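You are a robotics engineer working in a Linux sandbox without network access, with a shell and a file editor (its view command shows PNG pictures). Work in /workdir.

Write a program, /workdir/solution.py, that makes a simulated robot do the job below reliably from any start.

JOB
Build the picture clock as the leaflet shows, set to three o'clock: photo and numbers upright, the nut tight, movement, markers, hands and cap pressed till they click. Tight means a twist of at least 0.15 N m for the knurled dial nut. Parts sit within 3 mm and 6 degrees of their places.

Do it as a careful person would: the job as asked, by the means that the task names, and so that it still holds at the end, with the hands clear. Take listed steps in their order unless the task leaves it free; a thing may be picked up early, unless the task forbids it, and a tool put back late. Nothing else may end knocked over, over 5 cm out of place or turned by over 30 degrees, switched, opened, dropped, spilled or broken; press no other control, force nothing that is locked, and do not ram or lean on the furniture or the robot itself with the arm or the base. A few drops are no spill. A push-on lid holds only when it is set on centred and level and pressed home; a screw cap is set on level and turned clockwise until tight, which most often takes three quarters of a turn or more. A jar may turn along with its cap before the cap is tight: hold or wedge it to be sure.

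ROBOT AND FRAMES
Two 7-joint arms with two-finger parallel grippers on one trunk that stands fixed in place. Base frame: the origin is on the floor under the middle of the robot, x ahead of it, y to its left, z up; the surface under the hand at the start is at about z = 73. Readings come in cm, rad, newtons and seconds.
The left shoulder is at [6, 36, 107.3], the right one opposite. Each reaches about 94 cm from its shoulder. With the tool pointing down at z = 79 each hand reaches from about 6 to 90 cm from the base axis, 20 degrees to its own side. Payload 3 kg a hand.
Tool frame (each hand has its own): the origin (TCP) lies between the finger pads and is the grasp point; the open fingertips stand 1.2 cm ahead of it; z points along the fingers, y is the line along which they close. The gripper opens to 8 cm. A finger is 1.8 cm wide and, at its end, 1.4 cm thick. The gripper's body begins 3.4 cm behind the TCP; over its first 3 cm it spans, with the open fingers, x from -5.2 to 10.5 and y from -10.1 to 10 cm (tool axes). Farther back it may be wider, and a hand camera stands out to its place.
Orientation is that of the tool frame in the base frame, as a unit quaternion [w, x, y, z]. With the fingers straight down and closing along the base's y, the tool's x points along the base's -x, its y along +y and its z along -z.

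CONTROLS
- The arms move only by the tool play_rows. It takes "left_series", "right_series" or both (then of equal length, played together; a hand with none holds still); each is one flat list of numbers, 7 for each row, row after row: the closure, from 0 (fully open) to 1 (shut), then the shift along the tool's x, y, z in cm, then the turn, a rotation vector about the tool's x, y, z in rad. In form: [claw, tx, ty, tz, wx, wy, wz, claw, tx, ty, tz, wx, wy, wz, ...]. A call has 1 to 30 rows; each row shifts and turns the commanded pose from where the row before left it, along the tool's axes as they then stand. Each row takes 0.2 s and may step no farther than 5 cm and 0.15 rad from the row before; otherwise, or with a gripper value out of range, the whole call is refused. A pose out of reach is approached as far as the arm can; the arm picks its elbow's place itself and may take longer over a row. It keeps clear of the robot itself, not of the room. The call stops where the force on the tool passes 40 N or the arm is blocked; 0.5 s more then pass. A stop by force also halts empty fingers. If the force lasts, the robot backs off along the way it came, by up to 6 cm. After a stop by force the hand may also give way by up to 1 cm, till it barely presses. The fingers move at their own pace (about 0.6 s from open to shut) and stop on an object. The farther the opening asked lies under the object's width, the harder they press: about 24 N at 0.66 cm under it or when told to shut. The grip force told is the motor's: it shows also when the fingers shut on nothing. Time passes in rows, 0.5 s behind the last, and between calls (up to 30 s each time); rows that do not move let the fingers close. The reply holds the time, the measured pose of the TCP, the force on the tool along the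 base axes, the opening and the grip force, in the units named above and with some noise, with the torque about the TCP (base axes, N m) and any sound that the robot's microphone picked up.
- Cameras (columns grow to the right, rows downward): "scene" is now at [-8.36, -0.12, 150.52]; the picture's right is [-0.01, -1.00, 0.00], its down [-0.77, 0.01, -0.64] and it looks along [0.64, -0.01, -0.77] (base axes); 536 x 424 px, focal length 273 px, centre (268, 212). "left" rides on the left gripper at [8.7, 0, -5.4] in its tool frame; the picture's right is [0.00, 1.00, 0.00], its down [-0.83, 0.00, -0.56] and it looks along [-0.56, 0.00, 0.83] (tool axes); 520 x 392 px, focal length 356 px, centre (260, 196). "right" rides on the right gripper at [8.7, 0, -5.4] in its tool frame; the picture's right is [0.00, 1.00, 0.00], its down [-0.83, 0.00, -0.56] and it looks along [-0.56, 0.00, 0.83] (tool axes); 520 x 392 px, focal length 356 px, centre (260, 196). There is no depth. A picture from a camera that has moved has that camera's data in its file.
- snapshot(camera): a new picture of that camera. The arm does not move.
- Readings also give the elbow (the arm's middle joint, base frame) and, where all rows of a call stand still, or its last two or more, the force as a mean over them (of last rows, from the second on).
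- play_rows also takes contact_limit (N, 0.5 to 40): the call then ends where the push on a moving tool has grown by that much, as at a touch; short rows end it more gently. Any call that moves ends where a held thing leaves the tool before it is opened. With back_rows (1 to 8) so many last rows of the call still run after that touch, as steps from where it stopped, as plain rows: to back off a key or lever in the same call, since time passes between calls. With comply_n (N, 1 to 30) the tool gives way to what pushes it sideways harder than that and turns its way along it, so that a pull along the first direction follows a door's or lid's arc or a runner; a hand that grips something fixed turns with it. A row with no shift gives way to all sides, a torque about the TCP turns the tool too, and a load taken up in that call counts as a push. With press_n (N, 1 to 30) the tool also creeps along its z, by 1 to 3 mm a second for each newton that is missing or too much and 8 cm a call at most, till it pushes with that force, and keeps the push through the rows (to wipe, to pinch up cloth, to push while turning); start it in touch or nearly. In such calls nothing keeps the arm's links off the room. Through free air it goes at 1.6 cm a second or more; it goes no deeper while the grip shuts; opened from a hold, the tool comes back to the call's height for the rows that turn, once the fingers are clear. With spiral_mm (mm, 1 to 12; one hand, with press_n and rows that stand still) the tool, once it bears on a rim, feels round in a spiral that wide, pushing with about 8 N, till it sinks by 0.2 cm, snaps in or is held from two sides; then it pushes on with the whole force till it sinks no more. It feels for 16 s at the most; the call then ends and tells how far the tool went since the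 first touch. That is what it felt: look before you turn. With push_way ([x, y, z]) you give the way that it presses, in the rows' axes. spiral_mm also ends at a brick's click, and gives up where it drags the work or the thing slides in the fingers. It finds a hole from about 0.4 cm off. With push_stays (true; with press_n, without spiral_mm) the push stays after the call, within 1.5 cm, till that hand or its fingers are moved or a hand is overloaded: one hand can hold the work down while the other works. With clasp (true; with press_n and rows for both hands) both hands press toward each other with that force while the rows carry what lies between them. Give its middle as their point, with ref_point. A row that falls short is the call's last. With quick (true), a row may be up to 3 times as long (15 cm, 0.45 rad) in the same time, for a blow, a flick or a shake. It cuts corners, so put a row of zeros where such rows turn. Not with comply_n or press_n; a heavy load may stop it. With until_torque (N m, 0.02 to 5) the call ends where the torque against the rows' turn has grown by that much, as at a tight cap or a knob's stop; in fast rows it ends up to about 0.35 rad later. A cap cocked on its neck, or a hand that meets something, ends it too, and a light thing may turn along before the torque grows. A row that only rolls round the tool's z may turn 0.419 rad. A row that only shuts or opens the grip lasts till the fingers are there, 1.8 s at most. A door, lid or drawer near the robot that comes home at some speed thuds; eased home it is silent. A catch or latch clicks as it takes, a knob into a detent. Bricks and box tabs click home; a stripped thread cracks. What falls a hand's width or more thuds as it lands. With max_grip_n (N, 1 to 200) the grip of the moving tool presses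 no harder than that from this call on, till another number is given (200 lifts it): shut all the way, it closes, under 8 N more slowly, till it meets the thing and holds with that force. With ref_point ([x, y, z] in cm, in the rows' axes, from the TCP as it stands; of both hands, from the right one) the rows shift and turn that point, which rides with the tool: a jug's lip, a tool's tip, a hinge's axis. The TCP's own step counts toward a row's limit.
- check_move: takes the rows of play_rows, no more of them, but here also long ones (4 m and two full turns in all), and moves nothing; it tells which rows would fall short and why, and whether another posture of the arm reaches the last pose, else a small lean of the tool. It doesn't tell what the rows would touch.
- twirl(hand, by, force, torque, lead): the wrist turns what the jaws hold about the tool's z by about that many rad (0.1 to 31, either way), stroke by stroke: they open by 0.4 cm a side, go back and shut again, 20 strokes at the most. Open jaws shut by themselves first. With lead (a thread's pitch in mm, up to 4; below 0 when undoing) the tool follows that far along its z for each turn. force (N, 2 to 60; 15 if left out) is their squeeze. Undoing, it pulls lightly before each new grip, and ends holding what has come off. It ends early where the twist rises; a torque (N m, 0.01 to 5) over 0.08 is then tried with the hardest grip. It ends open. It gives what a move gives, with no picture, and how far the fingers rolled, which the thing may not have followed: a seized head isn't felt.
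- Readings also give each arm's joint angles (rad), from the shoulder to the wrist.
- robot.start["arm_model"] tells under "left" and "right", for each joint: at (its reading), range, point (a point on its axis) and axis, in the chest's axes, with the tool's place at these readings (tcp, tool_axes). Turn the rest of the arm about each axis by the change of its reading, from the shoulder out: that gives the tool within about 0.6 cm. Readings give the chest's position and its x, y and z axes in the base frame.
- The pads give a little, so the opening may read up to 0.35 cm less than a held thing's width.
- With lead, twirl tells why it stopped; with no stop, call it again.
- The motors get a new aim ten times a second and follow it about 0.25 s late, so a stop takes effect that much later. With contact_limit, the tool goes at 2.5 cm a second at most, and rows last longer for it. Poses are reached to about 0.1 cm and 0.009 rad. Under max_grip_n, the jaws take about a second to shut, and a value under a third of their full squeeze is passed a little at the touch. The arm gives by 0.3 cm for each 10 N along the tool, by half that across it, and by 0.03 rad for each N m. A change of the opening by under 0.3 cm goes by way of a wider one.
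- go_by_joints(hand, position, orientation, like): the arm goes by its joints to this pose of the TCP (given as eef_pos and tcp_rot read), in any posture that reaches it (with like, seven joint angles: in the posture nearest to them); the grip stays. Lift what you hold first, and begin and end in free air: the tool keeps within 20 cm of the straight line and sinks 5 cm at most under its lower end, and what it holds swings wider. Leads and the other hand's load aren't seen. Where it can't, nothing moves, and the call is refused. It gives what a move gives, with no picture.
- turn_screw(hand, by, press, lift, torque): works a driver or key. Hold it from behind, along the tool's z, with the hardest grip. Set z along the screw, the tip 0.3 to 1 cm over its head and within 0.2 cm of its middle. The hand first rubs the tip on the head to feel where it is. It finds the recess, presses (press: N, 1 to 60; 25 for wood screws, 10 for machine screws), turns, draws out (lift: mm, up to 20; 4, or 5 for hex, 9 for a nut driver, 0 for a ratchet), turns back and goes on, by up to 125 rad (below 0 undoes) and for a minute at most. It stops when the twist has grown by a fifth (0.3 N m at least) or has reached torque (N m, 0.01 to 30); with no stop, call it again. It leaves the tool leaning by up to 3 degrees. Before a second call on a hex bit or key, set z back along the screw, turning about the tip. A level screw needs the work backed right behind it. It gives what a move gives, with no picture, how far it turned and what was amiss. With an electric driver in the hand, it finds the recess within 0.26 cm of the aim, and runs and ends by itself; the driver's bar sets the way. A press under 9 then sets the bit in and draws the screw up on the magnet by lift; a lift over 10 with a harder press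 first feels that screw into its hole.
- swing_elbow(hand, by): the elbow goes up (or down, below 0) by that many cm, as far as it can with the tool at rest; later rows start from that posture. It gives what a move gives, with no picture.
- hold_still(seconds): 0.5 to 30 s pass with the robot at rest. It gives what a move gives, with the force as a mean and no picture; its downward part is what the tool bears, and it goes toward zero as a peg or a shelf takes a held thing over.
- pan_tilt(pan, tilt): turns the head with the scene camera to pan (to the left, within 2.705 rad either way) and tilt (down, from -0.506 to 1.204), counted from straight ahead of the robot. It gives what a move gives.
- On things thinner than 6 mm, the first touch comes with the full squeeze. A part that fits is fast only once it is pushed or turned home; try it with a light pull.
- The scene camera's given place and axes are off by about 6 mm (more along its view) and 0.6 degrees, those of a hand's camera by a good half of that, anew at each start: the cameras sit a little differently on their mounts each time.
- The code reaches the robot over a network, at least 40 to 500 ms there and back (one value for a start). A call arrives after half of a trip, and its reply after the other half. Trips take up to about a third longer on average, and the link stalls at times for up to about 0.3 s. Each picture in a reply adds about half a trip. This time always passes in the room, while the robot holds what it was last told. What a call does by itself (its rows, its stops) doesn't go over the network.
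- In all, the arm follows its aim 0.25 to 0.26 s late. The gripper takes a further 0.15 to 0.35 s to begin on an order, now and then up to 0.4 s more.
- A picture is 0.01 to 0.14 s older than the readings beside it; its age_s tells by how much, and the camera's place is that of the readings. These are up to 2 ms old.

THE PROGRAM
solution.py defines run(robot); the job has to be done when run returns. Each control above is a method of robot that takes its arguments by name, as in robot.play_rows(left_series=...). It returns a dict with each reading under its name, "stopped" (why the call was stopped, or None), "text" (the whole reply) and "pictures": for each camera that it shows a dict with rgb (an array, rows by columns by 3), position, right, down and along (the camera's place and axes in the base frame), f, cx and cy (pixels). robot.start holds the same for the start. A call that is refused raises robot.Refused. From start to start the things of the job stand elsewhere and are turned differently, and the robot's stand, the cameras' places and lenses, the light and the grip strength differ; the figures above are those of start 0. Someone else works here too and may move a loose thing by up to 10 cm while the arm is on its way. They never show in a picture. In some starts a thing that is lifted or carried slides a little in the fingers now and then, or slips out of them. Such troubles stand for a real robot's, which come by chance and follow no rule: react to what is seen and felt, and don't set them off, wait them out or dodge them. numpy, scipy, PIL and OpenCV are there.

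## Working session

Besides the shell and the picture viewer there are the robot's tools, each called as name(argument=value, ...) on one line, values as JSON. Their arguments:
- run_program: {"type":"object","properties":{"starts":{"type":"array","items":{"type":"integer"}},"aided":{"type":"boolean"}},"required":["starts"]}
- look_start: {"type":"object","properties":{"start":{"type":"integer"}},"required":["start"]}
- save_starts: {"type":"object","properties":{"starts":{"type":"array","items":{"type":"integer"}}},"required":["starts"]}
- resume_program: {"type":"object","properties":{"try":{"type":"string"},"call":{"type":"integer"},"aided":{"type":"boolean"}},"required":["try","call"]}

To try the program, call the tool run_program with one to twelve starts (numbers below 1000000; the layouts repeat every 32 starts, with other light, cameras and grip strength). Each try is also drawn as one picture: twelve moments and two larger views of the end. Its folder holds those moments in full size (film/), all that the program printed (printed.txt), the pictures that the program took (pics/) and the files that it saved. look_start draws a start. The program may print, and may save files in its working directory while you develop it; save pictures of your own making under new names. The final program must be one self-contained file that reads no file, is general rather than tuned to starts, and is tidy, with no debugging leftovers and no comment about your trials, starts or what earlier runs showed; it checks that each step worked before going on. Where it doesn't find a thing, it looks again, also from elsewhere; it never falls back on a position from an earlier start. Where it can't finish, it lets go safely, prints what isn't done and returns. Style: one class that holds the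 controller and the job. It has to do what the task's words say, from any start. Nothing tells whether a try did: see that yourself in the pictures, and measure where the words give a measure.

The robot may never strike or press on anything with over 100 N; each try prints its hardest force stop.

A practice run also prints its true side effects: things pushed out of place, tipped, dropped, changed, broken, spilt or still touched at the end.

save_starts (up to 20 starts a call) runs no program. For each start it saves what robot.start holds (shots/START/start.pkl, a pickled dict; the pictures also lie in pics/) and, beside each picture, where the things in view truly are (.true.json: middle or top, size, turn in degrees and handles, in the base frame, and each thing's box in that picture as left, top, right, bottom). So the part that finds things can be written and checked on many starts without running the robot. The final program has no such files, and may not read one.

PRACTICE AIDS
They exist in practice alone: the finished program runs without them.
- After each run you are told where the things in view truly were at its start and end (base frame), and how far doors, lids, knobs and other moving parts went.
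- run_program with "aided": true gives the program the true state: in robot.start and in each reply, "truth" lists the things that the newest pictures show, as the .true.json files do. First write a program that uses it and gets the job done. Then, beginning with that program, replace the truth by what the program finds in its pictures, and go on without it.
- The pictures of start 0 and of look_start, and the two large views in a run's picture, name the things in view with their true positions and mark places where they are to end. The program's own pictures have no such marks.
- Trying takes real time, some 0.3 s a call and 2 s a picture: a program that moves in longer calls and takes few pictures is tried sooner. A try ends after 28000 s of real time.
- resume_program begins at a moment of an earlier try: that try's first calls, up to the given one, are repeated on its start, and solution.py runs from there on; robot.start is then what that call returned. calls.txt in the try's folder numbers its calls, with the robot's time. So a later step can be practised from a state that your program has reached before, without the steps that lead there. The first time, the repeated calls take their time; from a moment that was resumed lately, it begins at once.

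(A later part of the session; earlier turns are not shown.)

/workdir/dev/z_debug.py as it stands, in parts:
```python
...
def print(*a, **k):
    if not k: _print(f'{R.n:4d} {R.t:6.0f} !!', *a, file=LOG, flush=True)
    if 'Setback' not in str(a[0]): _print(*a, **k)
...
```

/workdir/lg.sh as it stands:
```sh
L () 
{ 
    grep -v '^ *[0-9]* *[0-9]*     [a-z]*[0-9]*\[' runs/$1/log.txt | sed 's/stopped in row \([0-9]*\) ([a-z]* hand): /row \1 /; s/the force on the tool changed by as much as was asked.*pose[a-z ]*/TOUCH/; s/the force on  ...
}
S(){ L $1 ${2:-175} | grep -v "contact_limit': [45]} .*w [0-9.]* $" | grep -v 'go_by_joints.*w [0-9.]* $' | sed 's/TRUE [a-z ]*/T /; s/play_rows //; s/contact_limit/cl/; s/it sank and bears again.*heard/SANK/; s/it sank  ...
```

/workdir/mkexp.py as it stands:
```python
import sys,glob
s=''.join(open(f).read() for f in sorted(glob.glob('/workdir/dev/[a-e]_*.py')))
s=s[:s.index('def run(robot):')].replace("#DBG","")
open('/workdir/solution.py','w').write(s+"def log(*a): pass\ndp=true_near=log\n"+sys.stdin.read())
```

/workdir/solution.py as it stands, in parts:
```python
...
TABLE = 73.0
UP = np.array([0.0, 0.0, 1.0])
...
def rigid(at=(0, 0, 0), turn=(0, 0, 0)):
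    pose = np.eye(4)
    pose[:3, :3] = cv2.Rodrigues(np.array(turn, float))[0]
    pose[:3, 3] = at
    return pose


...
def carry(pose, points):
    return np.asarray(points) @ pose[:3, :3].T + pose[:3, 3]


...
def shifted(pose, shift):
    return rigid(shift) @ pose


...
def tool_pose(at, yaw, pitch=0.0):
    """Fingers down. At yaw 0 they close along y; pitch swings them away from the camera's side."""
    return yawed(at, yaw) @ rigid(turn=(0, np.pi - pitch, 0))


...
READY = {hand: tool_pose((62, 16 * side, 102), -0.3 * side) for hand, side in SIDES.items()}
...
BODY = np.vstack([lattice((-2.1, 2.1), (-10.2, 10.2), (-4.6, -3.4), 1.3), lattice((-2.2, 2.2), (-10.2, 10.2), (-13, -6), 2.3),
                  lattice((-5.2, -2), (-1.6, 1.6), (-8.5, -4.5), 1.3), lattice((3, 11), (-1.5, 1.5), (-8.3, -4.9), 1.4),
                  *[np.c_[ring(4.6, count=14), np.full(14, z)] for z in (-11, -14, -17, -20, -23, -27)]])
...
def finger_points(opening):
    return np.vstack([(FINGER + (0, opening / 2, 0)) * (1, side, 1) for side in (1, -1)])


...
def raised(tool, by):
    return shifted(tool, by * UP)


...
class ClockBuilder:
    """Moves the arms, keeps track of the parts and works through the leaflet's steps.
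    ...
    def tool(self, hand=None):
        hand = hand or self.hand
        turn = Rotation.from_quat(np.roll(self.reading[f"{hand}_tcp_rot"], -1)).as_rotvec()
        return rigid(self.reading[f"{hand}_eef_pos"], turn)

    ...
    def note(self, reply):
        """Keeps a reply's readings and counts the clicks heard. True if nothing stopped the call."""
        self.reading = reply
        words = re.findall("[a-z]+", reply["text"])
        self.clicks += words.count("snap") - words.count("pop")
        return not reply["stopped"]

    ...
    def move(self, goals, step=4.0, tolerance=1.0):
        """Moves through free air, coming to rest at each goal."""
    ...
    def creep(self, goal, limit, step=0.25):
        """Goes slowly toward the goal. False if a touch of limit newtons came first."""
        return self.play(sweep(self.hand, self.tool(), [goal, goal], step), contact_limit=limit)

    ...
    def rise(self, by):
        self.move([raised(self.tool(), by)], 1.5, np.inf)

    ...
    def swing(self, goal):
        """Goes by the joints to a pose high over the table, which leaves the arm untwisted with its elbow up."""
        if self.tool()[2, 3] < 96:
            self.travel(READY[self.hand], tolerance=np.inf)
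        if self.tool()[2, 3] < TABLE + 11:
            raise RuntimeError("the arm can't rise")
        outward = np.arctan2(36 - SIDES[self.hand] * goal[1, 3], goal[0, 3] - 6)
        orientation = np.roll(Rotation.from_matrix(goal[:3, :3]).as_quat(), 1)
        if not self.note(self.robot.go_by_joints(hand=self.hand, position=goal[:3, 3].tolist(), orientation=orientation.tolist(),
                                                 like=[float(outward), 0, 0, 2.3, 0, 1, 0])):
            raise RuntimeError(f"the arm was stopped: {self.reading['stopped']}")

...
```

```bash
cd /workdir; . lg.sh; grep -h "verify" runs/024_start{83,76}/log.txt | cut -c1-170 | sed 's/TRUE [a-z ]*/T /'; S 024_start76 200 | grep -v "go_by" | sed -n '/STEP hour/,$p' | head -60
```

```text
  97    159   verify movement d[-0.01  0.01  0.1 ] r[ 0.17  0.16 -0.26] 0.73 T [64.7, -5.8, 76.7] y-91.0 t0
 123    201   verify photo d[-0.01  0.    0.03] r[ 0.16 -0.16  0.07] 0.86 T [65.4, -5.8, 76.0] y-91.0 t0
 164    406   verify nut d[-0.01 -0.01 -0.09] r[ 0.06 -0.03  0.  ] 0.69 T [65.3, -5.9, 77.1] y127.0 t0
 195    453   verify tile 9 d[-0.01 -0.    0.03] r[ 0.27 -0.06  0.12] 0.88 T [65.5, 1.9, 76.7] y-91.0 t0
 223    495   verify tile 6 d[-0.01 -0.01  0.02] r[ 0.08 -0.52  0.4 ] 0.83 T [57.7, -5.7, 76.7] y-91.0 t0
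 250    542   verify tile 3 d[-0.01 -0.   -0.02] r[ 0.03  0.22 -0.34] 0.8 T [65.2, -13.7, 76.7] y-92.0 t0
 275    581   verify tile 12 d[-0.   -0.    0.02] r[ 0.05  0.39 -0.2 ] 0.81 T [73.2, -6.1, 76.7] y-92.0 t0
 299    616   verify stud 1 d[0.   0.   0.04] r[-0.01  0.12  0.  ] 0.72 T [69.6, -13.9, 76.7] y26.0 t0
 326    659   verify stud 2 d[-0.    0.    0.07] r[-0.09 -0.05  0.  ] 0.81 T [60.6, -13.6, 76.7] y121.0 t0
 357    709   verify stud 3 d[0.   0.   0.03] r[-0.    0.14  0.  ] 0.74 T [73.0, -10.8, 76.7] y-137.0 t0
 385    753   verify stud 4 d[0.01 0.   0.07] r[ 0.02  0.06 -0.  ] 0.8 T [57.3, -10.1, 76.7] y95.0 t0
 411    791   verify stud 5 d[-0.   -0.01  0.04] r[ 0.04  0.08 -0.  ] 0.72 T [73.3, -1.7, 76.7] y-4.0 t0
 436    832   verify stud 6 d[ 0.   -0.    0.08] r[0.04 0.03 0.  ] 0.77 T [57.7, -1.0, 76.7] y177.0 t0
 462    868   verify stud 7 d[ 0.    0.01 -0.02] r[-0.07  0.09  0.  ] 0.63 T [70.1, 1.8, 76.7] y-85.0 t0
 535    976   verify stud 8 d[0.01 0.01 0.04] r[-0.08  0.15  0.  ] 0.7 T [61.0, 2.1, 76.7] y-34.0 t0
 565   1028   verify hour hand d[ 0.01  0.01 -0.06] r[-0.11 -0.02  0.32] 0.71 T [65.2, -7.5, 78.0] y-92.0 t0
 593   1068   verify minute hand d[-0.    0.01 -0.06] r[ 0.19 -0.01  1.81] 0.79 T [65.2, -7.5, 78.0] y-92.0 t0
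 618   1105   verify cap d[-0.02  0.01  0.  ] r[-0.03 -0.06  0.  ] 0.7 T [65.2, -5.9, 77.1] y126.0 t0
 101    181   verify movement d[0.   0.   0.09] r[-0.   -0.02 -0.05] 0.73 T [66.2, -16.0, 76.7] y-91.0 t0
 129    228   verify photo d[-0.   -0.01  0.05] r[-0.01 -0.09  0.36] 0.85 T [66.9, -16.0, 76.0] y-90.0 t0
 170    451   verify nut d[-0.01  0.   -0.02] r[-0.15 -0.15 -0.  ] 0.61 T [67.0, -16.2, 77.1] y-130.0 t0
 201    500   verify tile 9 d[-0.01  0.    0.03] r[ 0.35 -0.1  -0.6 ] 0.8 T [67.0, -8.4, 76.7] y-91.0 t0
 230    547   verify tile 6 d[0.01 0.   0.01] r[-0.02  0.44 -0.54] 0.85 T [59.0, -16.2, 76.7] y-91.0 t0
 255    584   verify tile 3 d[-0.    0.01  0.  ] r[-0.03  0.32  0.62] 0.85 T [66.7, -24.1, 76.7] y-90.0 t0
 283    628   verify tile 12 d[-0.01 -0.   -0.03] r[ 0.4  -0.12  0.01] 0.83 T [74.6, -16.4, 76.7] y-91.0 t0
 336    728   verify stud 1 d[0.   0.   0.09] r[-0.01  0.04 -0.  ] 0.77 T [71.1, -24.2, 76.7] y161.0 t0
 391    823   verify stud 2 d[0.   0.01 0.07] r[-0.07  0.12  0.  ] 0.78 T [62.0, -24.0, 76.7] y78.0 t0
 415    863   verify stud 3 d[-0.01  0.01  0.05] r[-0.09 -0.1   0.  ] 0.71 T [74.4, -21.0, 76.7] y90.0 t0
 442    907   verify stud 4 d[0.01 0.01 0.05] r[-0.08 -0.01  0.  ] 0.71 T [58.8, -20.7, 76.7] y137.0 t0
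 465    944   verify stud 5 d[-0.    0.    0.02] r[-0.04  0.02  0.  ] 0.66 T [74.6, -12.1, 76.7] y136.0 t0
 493    992   verify stud 6 d[0.01 0.   0.09] r[-0.04  0.02  0.  ] 0.77 T [58.9, -11.7, 76.7] y-156.0 t0
 524   1044   verify stud 7 d[0.   0.01 0.04] r[-0.03  0.14  0.  ] 0.77 T [71.3, -8.7, 76.7] y-42.0 t0
 553   1092   verify stud 8 d[ 0.   -0.    0.06] r[ 0.01  0.09 -0.  ] 0.72 T [62.2, -8.5, 76.7] y174.0 t0
 584   1148   verify hour hand d[ 0.01  0.   -0.08] r[-0.1   0.05 -1.22] 0.65 T [66.6, -16.4, 77.1] y-130.0 t0
 612   1192   verify minute hand d[ 0.01  0.01 -0.04] r[0.1  0.09 0.49] 0.71 T [66.6, -16.4, 77.1] y-130.0 t0
 640   1238   verify cap d[0.01 0.   0.04] r[-0.01 -0.02 -0.  ] 0.73 T [66.5, -18.1, 78.0] y-91.0 t0
 553   1092 STEP hour hand real 828 cpu 122
 557   1103   choose hour[46.75 -22.66 h-25.4 l0.0] m0.61 right final cost 0.5 open 3.0 [46.75 -22.66 74.40 y155 p-0] -> [66.55 -16.42 79.00 y89 p-0]
 561   1112   inspect True hour[46.83 -22.63 h-25.5 l0.0] m0.83 d[0.08 0.03 0.  ] r[ 0.    0.   -0.15] T [48.2, -23.3, 73.4] y-26.0 t0
 570   1125   picked w 1.71 elbow [24.76, -31.46, 133.93] [0.202, 0.372, 0.082, 2.588, -0.168, 0.182, -2.25]
 572   1129   fits 0.79 d[-0.2  -0.02  0.02] r[-0.01  0.26  0.42] 0.72 d[-0.25 -0.03  0.05] r[1.2  0.78 0.59] 0.49
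 572   1129   hold d[-0.2  -0.02  0.02] r[-0.01  0.26  0.42] agr 0.39->0.79 mid [ 66.44 -17.99  84.18] [66.47 -16.34 83.77 h-91.0 l0.6] T [66.6, -16.4, 77.1] y-130.0 t0
 572   1129   case [66.61 -16.46 h-90.9 l0.0] d[ 0.06 -0.04  0.  ] r agr 0.71
 576   1134   fits 0.70 d[-0.04 -0.    0.01] r[ 0.05 -0.1   0.09] 0.65 d[ 0.2  -0.01 -0.14] r[2.28 1.09 0.2 ] 0.57
 576   1134   hold d[-0.04 -0.    0.01] r[ 0.05 -0.1   0.09] agr 0.69->0.70 mid [ 66.58 -18.2   80.91] [66.60 -16.55 80.51 h-90.6 l0.1] T [66.6, -16.4, 77.1] y-130.0 t0
 576   1134   case [66.62 -16.41 h-90.9 l0.0] d[0.01 0.04 0.  ] r[ 0 agr 0.84
 580   1142     {'cl': 3} pos [66.63, -16.6, 79.86] F [-0.1, -0.9, 1.2] w 1.71 row 10 TOUCH
 581   1145     {'press_n': 12, 'spiral_mm': 2.5} pos [66.54, -16.43, 78.98] F [0.2, -0.7, 0.9] w 1.71 row 3 SANK
 581   1145   home True [-0.18 -0.06 4.54 h-0.1 l0.3] seat [0.00 0.00 4.60 h0.0 l0.0]
 584   1148   case [66.62 -16.45 h-90.9 l0.0] d[-0.   -0.03  0.  ] r agr 0.72
 584   1148   verify hour hand d[ 0.01  0.   -0.08] r[-0.1   0.05 -1.22] 0.65 T [66.6, -16.4, 77.1] y-130.0 t0
 584   1148 STEP minute hand real 869 cpu 127
 585   1148   choose minute[80.20 -33.23 h-166.6 l0.0] m0.61 right final cost 0.6 open 3.0 [80.20 -33.23 74.40 y58 p-0] -> [66.62 -16.45 79.90 y134 p-0]
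 589   1157   inspect True minute[80.19 -33.28 h-165.8 l0.0] m0.79 d[-0.01 -0.05  0.  ] r[0.  0.  0.8] T [80.8, -35.7, 73.4] y-166.0 t0
 598   1170   picked w 1.65 elbow [36.8, -32.56, 116.77] [0.143, 1.025, -0.148, 1.276, 0.168, 0.855, -1.07]
 600   1175   fits 0.82 d[-0.15 -0.03  0.01] r[ 0.07 -0.04  0.73] 0.75 d[-0.18 -0.06  0.03] r[ 1.9  -1.03  1.45] 0.34
 600   1175   hold d[-0.15 -0.03  0.01] r[ 0.07 -0.04  0.73] agr 0.38->0.82 mid [ 69.07 -16.55  84.21] [66.42 -16.49 83.81 h-91.3 l0.1] T [66.5, -18.0, 78.0] y-91.0 t0
 600   1175   case [66.61 -16.48 h-91.0 l0.0] d[-0.01 -0.03  0.  ] r agr 0.85
 604   1180   fits 0.85 d[-0.   -0.01  0.01] r[ 0.05 -0.07 -0.13] 0.77 d[-0.   -0.02  0.01] r[1.9  1.69 2.4 ] 0.25
 604   1180   hold d[-0.   -0.01  0.01] r[ 0.05 -0.07 -0.13] agr 0.84->0.85 mid [ 69.3  -16.53  80.78] [66.65 -16.48 80.37 h-91.1 l0.5] T [66.6, -16.4, 77.1] y-130.0 t0
 604   1180   case [66.62 -16.45 h-90.9 l0.0] d[0.02 0.02 0.  ] r[0. agr 0.83
 608   1186     {'cl': 3} pos [66.65, -16.45, 81.19] F [-0.9, 0.1, 1.4] w 1.65 row 5 TOUCH
 609   1189     {'press_n': 12, 'spiral_mm': 2.5} pos [66.59, -16.43, 79.97] F [-0.3, -0.2, 0.9] w 1.65 row 3 SANK
 609   1189   home True [-0.12 -0.08 5.47 h0.2 l0.3] seat [0.00 0.00 5.50 h0.0 l0.0]
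 612   1192   case [66.63 -16.47 h-90.9 l0.0] d[ 0.   -0.02  0.  ] r agr 0.81
 612   1192   verify minute hand d[ 0.01  0.01 -0.04] r[0.1  0.09 0.49] 0.71 T [66.6, -16.4, 77.1] y-130.0 t0
 612   1192 STEP cap real 904 cpu 131
 613   1192   choose cap[78.40 -47.82 h-1.2 l0.0] m0.64 right final cost 0.0 open 2.8 [78.40 -47.82 74.38 y14 p-0] -> [66.63 -16.47 80.68 y44 p-0]
 617   1203   inspect True cap[78.44 -47.81 h-1.2 l0.0] m0.70 d[0.03 0.01 0.  ] r[0. 0. 0.] T [78.4, -47.7, 73.6] y-38.0 t0
 626   1217   picked w 1.52 elbow [37.02, -37.08, 117.37] [0.037, 1.016, -0.267, 1.321, 0.304, 0.848, -0.559]
 628   1221   fits 0.76 d[-0.01 -0.02 -0.02] r[-0.    0.02 -0.47] 0.71 d[-0.04 -0.03 -0.  ] r[ 0.46 -0.12  0.11] 0.58
 628   1221   hold d[-0.01 -0.02 -0.02] r[-0.    0.02 -0.47] agr 0.61->0.76 mid [ 66.73 -16.47  84.32] [66.74 -16.47 83.77 h29.3 l0.3] T [69.2, -16.4, 78.9] y-91.0 t0
 628   1221   case [66.62 -16.46 h-90.9 l0.0] d[-0.01  0.01  0.  ] r agr 0.85
 632   1226   fits 0.78 d[-0.  0.  0.] r[-0.   -0.09 -0.03] 0.67 d[-0.03  0.01  0.01] r[-0.4  -0.75 -0.45] 0.58
 632   1226   hold d[-0.  0.  0.] r[-0.   -0.09 -0.03] agr 0.78->0.78 mid [ 66.65 -16.53  80.96] [66.65 -16.53 80.41 h29.3 l0.3] T [69.2, -16.4, 78.9] y-91.0 t0
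 632   1226   case [66.61 -16.48 h-90.9 l0.0] d[-0.01 -0.02  0.  ] r agr 0.86
 636   1232     {'cl': 3} pos [66.61, -16.44, 81.04] F [0.3, 1.0, 1.2] w 1.52 row 5 TOUCH
 637   1235     {'press_n': 12, 'spiral_mm': 2.5} pos [66.62, -16.34, 80.59] F [-0.6, 0.3, 1.2] w 1.52 row 3 SANK
 637   1235   home True [-0.14 0.03 6.30 h120.2 l0.1] seat [0.00 0.00 6.30 h0.0 l0.0]
 640   1238   case [66.60 -16.48 h-90.9 l0.0] d[-0.01 -0.01  0.  ] r agr 0.88
 640   1238   verify cap d[0.01 0.   0.04] r[-0.01 -0.02 -0.  ] 0.73 T [66.5, -18.1, 78.0] y-91.0 t0
 640   1238 !! The clock is built and set to three o'clock.
 642   1244 END real 947 cpu 135
```

```bash
cd /workdir; . lg.sh; L 024_start88 230 | grep -v "go_by\|fits\|  case \[" | sed 's/TRUE [a-z ]*/T /; s/play_rows //; s/contact_limit/cl/' | awk '$1>=310 && $1<=612' | grep -v "verify\|home" | cut -c1-190 | grep -v "cl': [345]} .*w [0-9.]* $"; grep -A9 "^ 653.*SURVEY" runs/024_start88/log.txt | cut -c1-150
```

```text
 312    708 STEP stud 1 real 584 cpu 68
 316    718   choose stud[56.25 38.43 73.00 h1.4 l0.0] m0.70 left final cost 4.1 open 2.8 [56.25 38.43 75.56 y-14 p-29] -> [69.50 -13.12 78.36 y-17 p-29]
 320    724   inspect None stud[56.34 38.38 73.00 h1.4 l0.0] m0.17 d[ 0.1  -0.05  0.  ] r[0. 0. 0.] T [52.0, 39.5, 74.7] y-90.0 t0
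 320    724 !! Setback: the part is not where it was
 320    724 FREE
 321    727 STEP stud 1 real 595 cpu 70
 321    727   search [56.34 38.38 74.25]
 329    740     new ['stud[56.24 38.41 73.00 h1.7 l0.0] m0.68'] gone []
 330    740   choose stud[78.07 8.60 73.00 h-2.0 l0.0] m0.68 left final cost 2.3 open 2.8 [78.27 8.59 75.43 y-2 p-11] -> [69.67 -13.22 78.23 y-32 p-11]
 334    752   inspect True stud[78.11 8.61 73.00 h-2.0 l0.0] m0.79 d[0.03 0.01 0.  ] r[0. 0. 0.] T [78.0, 8.6, 73.8] y-47.0 t0
 343    764   picked w 1.46 elbow [33.84, 21.57, 116.59] [0.539, 1.03, -0.225, 1.314, 0.194, 0.632, 0.257]
 345    768   hold d[ 0.01 -0.01 -0.02] r[ 0.    0.19 -0.13] agr 0.77->0.83 mid [ 69.49 -13.3   81.52] [69.49 -13.31 80.69 h-31.6 l0.2] T [69.4, -13.3, 81.5] y-77.0 t0
 349    772   hold d[ 0.04  0.01 -0.03] r[0.   0.24 0.18] agr 0.83->0.86 mid [ 69.55 -13.04  78.17] [69.55 -13.04 77.33 h-32.3 l0.2] T [69.5, -13.1, 78.1] y-77.0 t1
 353    778     {'cl': 3} pos [69.87, -13.26, 78.92] F [-0.2, 0.2, 0.2] w 1.46 row 6 TOUCH
 354    781     {'press_n': 12, 'spiral_mm': 2.5} pos [69.85, -13.32, 78.21] F [-0.5, -1.3, 1.1] w 1.46 row 3 it sank and bears again, or is held from two sides; the commanded pose is now th
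 357    785 STEP stud 2 real 634 cpu 76
 358    785   choose stud[56.24 38.41 73.00 h1.7 l0.0] m0.68 left final cost 3.9 open 2.8 [56.10 38.27 75.58 y-133 p37] -> [60.46 -12.95 78.38 y-152 p37]
 362    796   inspect True stud[56.26 38.41 73.00 h1.7 l0.0] m0.77 d[ 0.02 -0.    0.  ] r[0. 0. 0.] T [56.2, 38.4, 73.8] y38.0 t0
 366    803     {'cl': 4} pos [56.19, 38.3, 76.7] F [0.1, -0.2, 0.3] w 2.84 row 8 TOUCH
 367    804 !! Setback: the fingers did not get the part
 367    804 FREE
 368    806 STEP stud 2 real 649 cpu 79
 368    806   search [56.26 38.41 74.25]
 376    824     new ['stud[56.28 38.40 73.00 h-0.5 l0.0] m0.65'] gone []
 377    824   choose stud[43.14 23.31 73.00 h0.3 l0.0] m0.68 left final cost 0.5 open 2.8 [43.14 23.31 75.28 y0 p-0] -> [60.64 -12.86 78.08 y-32 p-0]
 381    833   inspect True stud[43.18 23.32 73.00 h0.3 l0.0] m0.69 d[0.04 0.01 0.  ] r[0. 0. 0.] T [43.1, 23.3, 73.8] y158.0 t0
 390    846   picked w 1.44 elbow [21.59, 30.13, 135.46] [0.375, 0.281, -0.033, 2.712, 0.038, 0.15, 0.312]
 392    851   hold d[ 0.05 -0.   -0.03] r[-0.02  0.08  0.03] agr 0.77->0.79 mid [ 60.62 -12.64  81.13] [60.61 -12.64 80.30 h-31.8 l0.2] T [60.6, -12.7, 81.1] y125.0 t0
 396    855   hold d[ 0.03 -0.   -0.03] r[ 0.    0.06 -0.04] agr 0.80->0.82 mid [ 60.52 -12.74  78.25] [60.52 -12.74 77.42 h-31.7 l0.4] T [60.5, -12.8, 78.2] y125.0 t0
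 400    861     {'cl': 3} pos [60.57, -12.86, 78.77] F [-0.3, -0.6, 0.2] w 1.44 row 6 TOUCH
 401    865     {'press_n': 12, 'spiral_mm': 2.5} pos [60.46, -12.77, 78.04] F [0.1, -0.7, -0.5] w 1.45 row 3 it sank and bears again, or is held from two sides; the commanded pose is now th
 404    868 STEP stud 3 real 691 cpu 85
 405    868   choose stud[61.15 35.93 73.00 h0.6 l0.0] m0.67 left final cost 4.1 open 2.8 [61.15 35.73 75.58 y-89 p37] -> [72.78 -9.97 78.38 y-167 p37]
 409    878   inspect None stud[61.07 35.95 73.00 h0.6 l0.0] m0.02 d[-0.09  0.02  0.  ] r[0. 0. 0.] T [61.0, 39.5, 77.4] y-90.0 t0
 409    878 !! Setback: the part is not where it was
 409    878 FREE
 410    880 STEP stud 3 real 699 cpu 87
 410    880   search [61.07 35.95 74.25]
 416    888     new ['stud[65.51 38.76 73.77 h30.9 l90.0] m0.65'] gone []
 420    899   choose stud[50.53 7.64 73.00 h1.4 l0.0] m0.67 right final cost 0.6 open 2.8 [50.53 7.64 75.28 y106 p-0] -> [72.97 -9.93 78.08 y-2 p-0]
 424    906   inspect True stud[50.44 7.70 73.00 h1.4 l0.0] m0.81 d[-0.08  0.05  0.  ] r[0. 0. 0.] T [50.5, 7.6, 73.8] y-174.0 t0
 432    918   picked w 1.45 elbow [27.93, -20.98, 126.24] [0.527, 0.702, 0.248, 1.894, -0.295, 0.583, -0.894]
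 434    923   hold d[ 0.03  0.02 -0.03] r[-0.01  0.09  0.25] agr 0.72->0.79 mid [72.76 -9.97 81.62] [72.76 -9.97 80.79 h-107.4 l0.2] T [72.7, -10.0, 81.6] y77.0 t0
 438    927   hold d[-0.02  0.    0.03] r[-0.01  0.21 -0.04] agr 0.68->0.73 mid [72.88 -9.95 78.05] [72.87 -9.95 77.22 h-106.9 l0.1] T [72.8, -10.0, 78.1] y78.0 t0
 442    934     {'cl': 3} pos [73.04, -9.98, 78.72] F [0.9, 0.6, -0.2] w 1.45 row 6 TOUCH
 443    937     {'press_n': 12, 'spiral_mm': 2.5} pos [73.0, -9.94, 78.08] F [1.7, -0.7, -0.3] w 1.45 row 3 it sank and bears again, or is held from two sides; the commanded pose is now t he
 446    940 STEP stud 4 real 736 cpu 93
 450    950   choose stud[56.28 38.40 73.00 h-0.5 l0.0] m0.65 left final cost 4.3 open 2.8 [56.28 38.40 75.56 y59 p-29] -> [57.24 -9.35 78.36 y-47 p-29]
 454    958   inspect True stud[56.30 38.47 73.00 h-0.5 l0.0] m0.75 d[0.02 0.06 0.  ] r[0. 0. 0.] T [56.2, 38.4, 73.8] y38.0 t0
 458    964     {'cl': 4} pos [56.36, 38.5, 76.31] F [0.7, -0.9, 0.7] w 2.88 row 8 TOUCH
 459    965 !! Setback: the fingers did not get the part
 459    965 FREE
 460    967 STEP stud 4 real 750 cpu 96
 460    967   search [56.3  38.47 74.25]
 468    982     new ['stud[56.21 38.38 73.00 h1.0 l0.0] m0.65'] gone []
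 469    982   choose stud[56.21 38.38 73.00 h1.0 l0.0] m0.65 left final cost 5.0 open 2.8 [56.21 37.98 75.56 y-89 p46] -> [56.88 -9.54 78.36 y-152 p46]
 473    993   inspect True stud[56.24 38.41 73.00 h1.0 l0.0] m0.75 d[0.03 0.03 0.  ] r[0. 0. 0.] T [56.2, 38.4, 73.8] y38.0 t0
 482   1006   picked w 1.48 elbow [28.69, 29.4, 129.95] [0.335, 0.559, -0.178, 2.183, -0.969, 0.873, -0.555]
 484   1010   hold d[-0.07  0.01 -0.01] r[-0.01  0.16 -0.4 ] agr 0.47->0.72 mid [56.99 -9.35 81.57] [57.00 -9.35 80.73 h-61.7 l0.4] T [57.0, -9.4, 81.6] y-25.0 t1
 488   1015   hold d[-0.01  0.01 -0.  ] r[-0.    0.05 -0.22] agr 0.78->0.80 mid [57.23 -9.29 78.24] [57.23 -9.30 77.41 h-61.9 l0.5] T [57.2, -9.3, 78.3] y-25.0 t1
 492   1021     {'cl': 3} pos [57.0, -9.48, 79.02] F [0.2, -0.3, -0.3] w 1.48 row 6 TOUCH
 493   1023     {'press_n': 12, 'spiral_mm': 2.5} pos [56.96, -9.49, 78.41] F [0.5, -0.6, 1.0] w 1.48 row 3 it sank and bears again, or is held from two sides; the commanded pose is now th h
 496   1027 STEP stud 5 real 791 cpu 103
 497   1027   choose stud[49.91 12.30 73.00 h3.3 l0.0] m0.61 left final cost 0.6 open 2.8 [49.91 12.30 75.28 y-12 p-0] -> [73.20 -0.90 78.08 y-17 p-0]
 501   1039   inspect True stud[49.98 12.28 73.00 h3.3 l0.0] m0.65 d[ 0.07 -0.02  0.  ] r[0. 0. 0.] T [49.9, 12.2, 73.8] y177.0 t0
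 510   1052   picked w 1.46 elbow [25.03, 26.97, 132.23] [0.429, 0.449, 0.052, 2.368, -0.089, 0.326, 0.363]
 512   1056   hold d[-0.    0.01  0.03] r[-0.03  0.25 -0.21] agr 0.76->0.79 mid [73.43 -1.05 81.23] [73.43 -1.05 80.39 h-2.3 l0.4] T [73.3, -1.1, 81.2] y172.0 t1
 516   1060   hold d[-0.02  0.01  0.03] r[-0.02  0.29 -0.17] agr 0.80->0.82 mid [73.21 -0.94 78.04] [73.21 -0.93 77.20 h-1.7 l0.3] T [73.1, -0.9, 78.1] y172.0 t1
 520   1066     {'cl': 3} pos [73.14, -0.98, 78.69] F [1.8, -1.0, -0.5] w 1.46 row 7 TOUCH
 521   1068     {'press_n': 12, 'spiral_mm': 2.5} pos [73.14, -0.92, 78.11] F [1.6, 0.7, -0.4] w 1.46 row 3 it sank and bears again, or is held from two sides; the commanded pose is now th h
 524   1072 STEP stud 6 real 822 cpu 107
 525   1072   choose stud[55.38 14.48 73.80 h-2.4 l0.0] m0.60 left final cost 0.1 open 2.8 [55.38 14.48 76.08 y-2 p-0] -> [57.52 -0.32 78.08 y-92 p-0]
 529   1080   inspect False cap[55.51 14.46 74.60 h5.4 l0.0] m0.62 d[ 0.13 -0.02  0.8 ] r[0.   0.   7.73] T [55.4, 14.4, 74.7] y-90.0 t0
 530   1083 STEP stud 6 real 830 cpu 109
 531   1083   choose stud[49.36 18.00 74.67 h179.0 l180.0] m0.61 left aside cost 8.9 open 2.8 [49.18 18.10 74.63 y-31 p-28] -> [42.32 1.25 74.60 y-31 p47]
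 535   1119   inspect True stud[49.38 18.00 74.67 h179.0 l180.0] m0.72 d[0.03 0.01 0.  ] r[0. 0. 0.] T [49.3, 18.0, 73.8] y-145.0 t180
 544   1134   picked w 1.43 elbow [28.85, 31.86, 130.1] [0.087, 0.553, 0.265, 2.66, 0.03, -0.527, -0.29]
 544   1134   lay [42.40 1.20 74.42 h-146.5 l106.0]
 546   1137   hold d[0.01 0.02 0.  ] r[ 0.01  0.02 -0.17] agr 0.71->0.78 mid [41.95  1.71 77.26] [42.64 1.30 77.50 h-146.3 l106.1] T [42.0, 1.7, 77.2] y-128.0 t106
 550   1144     {'cl': 2} pos [42.36, 1.18, 74.5] F [-0.2, 0.4, 0.6] w 1.41 row 9 TOUCH
 553   1148 STEP stud 6 real 892 cpu 141
 553   1148   search [41.37  1.79 73.97]
 559   1156     new ['stud[43.01 1.09 73.34 h146.0 l63.0] m0.65'] gone []
 560   1156   choose stud[43.01 1.09 73.34 h146.0 l63.0] m0.65 left aside cost 1.5 open 2.8 [41.95 1.80 74.57 y-34 p-18] -> [41.93 0.97 74.69 y-154 p45]
 564   1168   inspect True stud[43.06 1.05 73.34 h145.3 l63.0] m0.73 d[ 0.05 -0.04  0.  ] r[ 0.    0.   -0.76] T [42.4, 1.4, 73.7] y-102.0 t62
 573   1181   picked w 1.48 elbow [20.8, 19.03, 131.03] [0.846, 0.504, 0.026, 2.508, 0.482, -0.204, -0.234]
 573   1181   lay [42.40 1.20 73.00 h26.0 l0.0]
 575   1187   hold d[ 0.06  0.   -0.02] r[-0.02  0.09 -1.57] agr 0.63->0.69 mid [42.32  1.22 77.  ] [42.32 1.21 76.17 h27.4 l1.3] T [42.3, 1.2, 77.0] y161.0 t1
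 578   1193     {'cl': 2} pos [42.05, 0.84, 74.73] F [0.1, -0.4, 0.5] w 1.48 row 10 TOUCH
 581   1197 STEP stud 6 real 927 cpu 145
 582   1197   choose stud[42.51 1.09 73.00 h26.4 l0.0] m0.73 left final cost 0.1 open 2.8 [42.51 1.09 75.28 y-139 p-0] -> [57.52 -0.32 78.08 y-122 p-0]
 586   1206   inspect True stud[42.47 1.08 73.00 h26.4 l0.0] m0.80 d[-0.04 -0.01  0.  ] r[0. 0. 0.] T [42.5, 1.1, 73.8] y159.0 t0
 595   1219   picked w 1.43 elbow [22.01, 21.55, 131.87] [0.719, 0.456, 0.037, 2.356, -0.045, 0.326, -1.625]
 597   1222   hold d[-0.05  0.01 -0.  ] r[-0.03  0.11 -0.01] agr 0.61->0.81 mid [57.65 -0.41 81.53] [57.65 -0.41 80.70 h42.8 l0.2] T [57.6, -0.4, 81.5] y176.0 t0
 601   1226   hold d[-0.01 -0.   -0.  ] r[-0.    0.06  0.01] agr 0.83->0.85 mid [57.66 -0.29 78.18] [57.66 -0.29 77.35 h42.8 l0.2] T [57.6, -0.3, 78.2] y176.0 t0
 605   1232     {'cl': 3} pos [57.61, -0.26, 78.73] F [-0.2, 0.5, 0.2] w 1.43 row 6 TOUCH
 606   1236     {'press_n': 12, 'spiral_mm': 2.5} pos [57.54, -0.25, 78.06] F [-0.2, -1.5, -0.1] w 1.43 row 3 it sank and bears again, or is held from two sides; the commanded pose is now th
 609   1239 STEP stud 7 real 965 cpu 150
 653   1357 SURVEY
 655   1376     go_by_joints {'hand': 'left', 'position': [40.0, 37.0, 108.0], 'orientation': [6.123233995736766e-17, 0.0, 1.0, 0.0], 'like': [-0.0294
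 697   1412   case [65.13 -5.06 73.00 h-92.4 l0.0] rack [61.02 22.53 73.00 h-90.1 l0.0] cpu 50
 697   1412     minute[76.14 -21.13 73.00 h-171.2 l0.0] m0.63
 697   1412     hour[77.17 -38.07 73.00 h158.0 l0.0] m0.59
 697   1412     cap[66.03 -20.75 73.00 h3.5 l0.0] m0.76
 697   1412     cap[55.51 14.46 74.60 h5.4 l0.0] m0.62
 697   1412     stud[65.51 38.76 73.77 h30.9 l90.0] m0.65
 697   1412   search [76.  -5.8]
 698   1444     go_by_joints {'hand': 'left', 'position': [40.0, 37.0, 108.0], 'orientation': [6.123233995736766e-17, 0.0, 1.0, 0.0], 'like': [-0.0294
```

```bash
cd /workdir; python mkexp.py <<'E'
def run(robot):
    B=ClockBuilder(robot); B.closure['right']=1-2.0/8
    B.note(robot.hold_still(seconds=0.5))
    B.swing(READY['right'])
    at=np.array([52,-28,0.])
    def probe(name,R):
        pts=np.vstack([finger_points(2.0),BODY]); low=carry(R,pts)[:,2].min(); fl=carry(R,finger_points(2.0))[:,2].min()
        top=shifted(R,at+(TABLE-low+2.5)*UP)
        try:
            B.move([raised(top,2),top]); B.creep(raised(top,-6),2,0.15)
        except RuntimeError as e: print(name,e); return
        T=B.tool(); print(name,'tcp over table',round(T[2,3]-TABLE,2),'model',round(-low,2),'fingers',round(-fl,2),'F',B.reading['right_contact_force'],'T',B.reading['right_wrist_torque'],bool(B.reading['stopped']))
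        B.rise(4)
    for p in (-0.6,-0.8,-0.9,-1.0,-1.1,-1.2,-1.3): probe(f'pitch {p}',tool_pose((0,0,0),0.3,p))
    B.swing(READY['right'])
    for p in (0.5,0.6,0.7,0.85,1.0): probe(f'pitch {p}',tool_pose((0,0,0),2.6,p))
    B.swing(READY['right'])
    for r in (0.4,0.5,0.6,0.75): probe(f'roll {r}',tool_pose((0,0,0),1.57)@rigid(turn=(r,0,0)))
    B.swing(READY['right'])
'''
E
sed -i '$d' solution.py; python -c "import ast;ast.parse(open('/workdir/solution.py').read())"; sed -i 's/^        if self.tool()\[2, 3\] < 96:/        if self.tool()[2, 3] < 96:\n            self.move([shifted(self.tool(), (0,0,97-self.tool()[2,3]))],tolerance=99)\n        if False:/' solution.py; tail -3 runs/024_start83/calls.txt
```

```text
618 1105.1 s snapshot
619 1108.6 s play_rows
620 1110.8 s go_by_joints
```

resume_program(try="024_start83", call=125)

```text
start 83: the program ran to its end; ended at 348 s after 57 calls; force stops 0; side effects: none; picture: runs/026_start83/film.png
truly, at the start (base frame, cm): square clock case middle [66.7, -5.8, 74.8], turned -91.0 degrees; lake photo dial middle [70.5, -32.2, 73.7], turned -21.0 degrees; clock movement middle [36.1, -16.4, 76.1], turned -105.0 degrees; knurled dial nut middle [63.0, -49.2, 73.4], turned 114.0 degrees; number twelve tile middle [49.7, 0.2, 73.8], turned 66.0 degrees; number three tile middle [48.5, 16.2, 73.8], turned 17.0 degrees; number six tile middle [51.1, 34.9, 73.8], turned -5.0 degrees; number nine tile middle [75.4, 13.2, 73.8], turned 15.0 degrees; round hour stud middle [73.6, 21.7, 73.8], turned -89.0 degrees; round hour stud middle [85.6, 16.1, 73.8], turned 113.0 degrees; round hour stud middle [80.7, 30.7, 73.8], turned -103.0 degrees; round hour stud middle [79.1, 39.9, 73.8],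 turned 137.0 degrees; round hour stud middle [50.0, 6.6, 73.8], turned 41.0 degrees; round hour stud middle [77.0, 8.2, 73.8], turned -96.0 degrees; short hour hand middle [50.9, -11.7, 73.4], turned 55.0 degrees; long minute hand middle [55.7, -24.7, 73.4], turned 179.0 degrees
truly, at the end (base frame, cm): square clock case middle [66.6, -5.8, 74.8], turned -91.0 degrees; lake photo dial middle [65.3, -5.8, 76.0], turned -91.0 degrees; clock movement middle [64.6, -5.8, 76.7], turned -91.0 degrees; number twelve tile middle [49.7, 0.2, 73.8], turned 66.0 degrees; number three tile middle [48.5, 16.2, 73.8], turned 17.0 degrees; number six tile middle [51.1, 34.9, 73.8], turned -5.0 degrees; number nine tile middle [75.4, 13.2, 73.8], turned 15.0 degrees; round hour stud middle [73.6, 21.7, 73.8], turned -89.0 degrees; round hour stud middle [85.6, 16.1, 73.8], turned 113.0 degrees; round hour stud middle [80.7, 30.7, 73.8], turned -103.0 degrees; round hour stud middle [79.1, 39.9, 73.8], turned 137.0 degrees; round hour stud middle [50.0, 6.6, 73.8], turned 41.0 degrees; round hour stud middle [77.0, 8.2, 73.8], turned -96.0 degrees; long minute hand middle [55.7, -24.7, 73.4], turned 179.0 degrees; candle cup middle [52.0, 39.5, 74.7], turned -90.0 degrees; picture clock leaflet middle [91.4, -9.0, 86.3], turned -90.0 degrees
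pitch -0.6 tcp over table 1.52 model 1.5 fingers 1.5 F [-0.3, 0.6, 0.0] T [-0.02, -0.01, -0.02] True
pitch -0.8 tcp over table 1.49 model 1.48 fingers 1.48 F [-0.3, -0.3, -0.1] T [-0.02, 0.03, 0.03] True
pitch -0.9 tcp over table 1.47 model 1.45 fingers 1.45 F [0.7, 0.2, 0.3] T [-0.03, 0.0, 0.01] True
pitch -1.0 tcp over table 1.94 model 1.94 fingers 1.41 F [-0.1, -0.4, -0.4] T [-0.01, -0.03, 0.03] True
pitch -1.1 tcp over table 2.61 model 2.59 fingers 1.35 F [0.0, 0.1, 0.1] T [-0.02, -0.02, -0.02] True
pitch -1.2 tcp over table 3.22 model 3.22 fingers 1.27 F [0.1, -0.5, 0.0] T [0.0, 0.02, 0.01] True
pitch -1.3 tcp over table 3.79 model 3.81 fingers 1.19 F [0.0, -0.3, -0.1] T [0.0, -0.01, -0.02] True
pitch 0.5 tcp over table 1.5 model 1.48 fingers 1.48 F [-0.3, 0.5, 0.1] T [0.02, 0.02, -0.01] True
pitch 0.6 tcp over table 1.55 model 2.17 fingers 1.5 F [0.3, 0.3, 0.2] T [0.0, 0.01, 0.02] True
pitch 0.7 tcp over table 2.36 model 3.34 fingers 1.5 F [1.0, -0.2, 0.4] T [-0.02, -0.05, -0.01] True
pitch 0.85 tcp over table 3.9 model 5.03 fingers 1.47 F [-0.4, -0.4, -0.6] T [-0.03, -0.04, -0.01] True
pitch 1.0 tcp over table 5.44 model 6.61 fingers 1.41 F [-0.7, -0.4, 0.2] T [0.0, -0.03, 0.01] True
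roll 0.4 tcp over table 2.09 model 2.04 fingers 2.04 F [-0.2, 0.4, 0.1] T [0.0, 0.02, -0.03] True
roll 0.5 tcp over table 2.25 model 2.2 fingers 2.2 F [-0.8, 1.0, 0.2] T [0.01, 0.0, -0.04] True
roll 0.6 the arm fell short
roll 0.75 tcp over table 7.21 model 4.46 fingers 2.51 F [-0.2, -0.5, -0.4] T [-0.04, 0.02, 0.0] False
```

```bash
cd /workdir; ls; wc -l dev/*.py; cat mk.sh; cat ed.py; cat lg.sh
```

```text
dev
dev_bak20
dev_bak21
ed.py
lg.sh
mk.sh
mkexp.py
pics
runs
shots
solution.py
start0
v
   220 dev/a_geometry.py
   227 dev/b_vision.py
    49 dev/base.py
    24 dev/base2.py
    30 dev/base3.py
   359 dev/c_scene.py
   261 dev/d_reach.py
   112 dev/dl.py
   607 dev/e_job.py
    69 dev/fit0.py
    29 dev/fitcase.py
    34 dev/fitparts.py
    12 dev/q1.py
    28 dev/q10.py
    17 dev/q11.py
    18 dev/q12.py
    11 dev/q13.py
    36 dev/q14.py
    10 dev/q15.py
    20 dev/q16.py
     6 dev/q17.py
     9 dev/q18.py
     9 dev/q19.py
    21 dev/q2.py
    10 dev/q20.py
    22 dev/q21.py
    15 dev/q22.py
    14 dev/q23.py
     8 dev/q24.py
    13 dev/q3.py
    11 dev/q30.py
    12 dev/q31.py
     7 dev/q32.py
    16 dev/q33.py
     7 dev/q4.py
    11 dev/q5.py
     7 dev/q6.py
    15 dev/q7.py
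    14 dev/q8.py
    20 dev/q9.py
    22 dev/t1.py
    15 dev/x_hand.py
    98 dev/z_debug.py
  2555 total
#!/bin/bash
# mk.sh [dev [run call] | final]
cd /workdir
if [ "$1" = final ]; then cat dev/[a-e]_*.py | grep -v '#DBG' > solution.py
else cat dev/[a-e]_*.py dev/z_debug.py > solution.py
 [ -n "$2" ] && sed -i "s/^RESUME = None/RESUME = ('$2', $3)/" solution.py
fi
python -c "import ast;ast.parse(open('/workdir/solution.py').read())"; wc -l solution.py
import sys
def sub(f,a,b,n=1):
    p='/workdir/dev/'+[x for x in ('a_geometry.py','b_vision.py','c_scene.py','d_reach.py','e_job.py','z_debug.py') if x[0]==f][0]; s=open(p).read()
    assert s.count(a)>=1,('missing',a[:60]); assert n==0 or s.count(a)==n,('count',s.count(a),a[:60])
    open(p,'w').write(s.replace(a,b))
def swap(f,start,end,new):
    p='/workdir/dev/'+[x for x in ('a_geometry.py','b_vision.py','c_scene.py','d_reach.py','e_job.py','z_debug.py') if x[0]==f][0]; s=open(p).read()
    assert s.count(start)==1,('start',s.count(start),start); a=s.index(start); b=s.index(end,a+len(start)) if end else len(s)
    open(p,'w').write(s[:a]+new+s[b:])
L () 
{ 
    grep -v '^ *[0-9]* *[0-9]*     [a-z]*[0-9]*\[' runs/$1/log.txt | sed 's/stopped in row \([0-9]*\) ([a-z]* hand): /row \1 /; s/the force on the tool changed by as much as was asked.*pose[a-z ]*/TOUCH/; s/the force on the tool passed its limit at 40 N.*/FORCE40/' | cut -c1-${2:-200}
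}
S(){ L $1 ${2:-175} | grep -v "contact_limit': [45]} .*w [0-9.]* $" | grep -v 'go_by_joints.*w [0-9.]* $' | sed 's/TRUE [a-z ]*/T /; s/play_rows //; s/contact_limit/cl/; s/it sank and bears again.*heard/SANK/; s/it sank and bears again.*/SANK/; s/ 73.00 / /'; }
```

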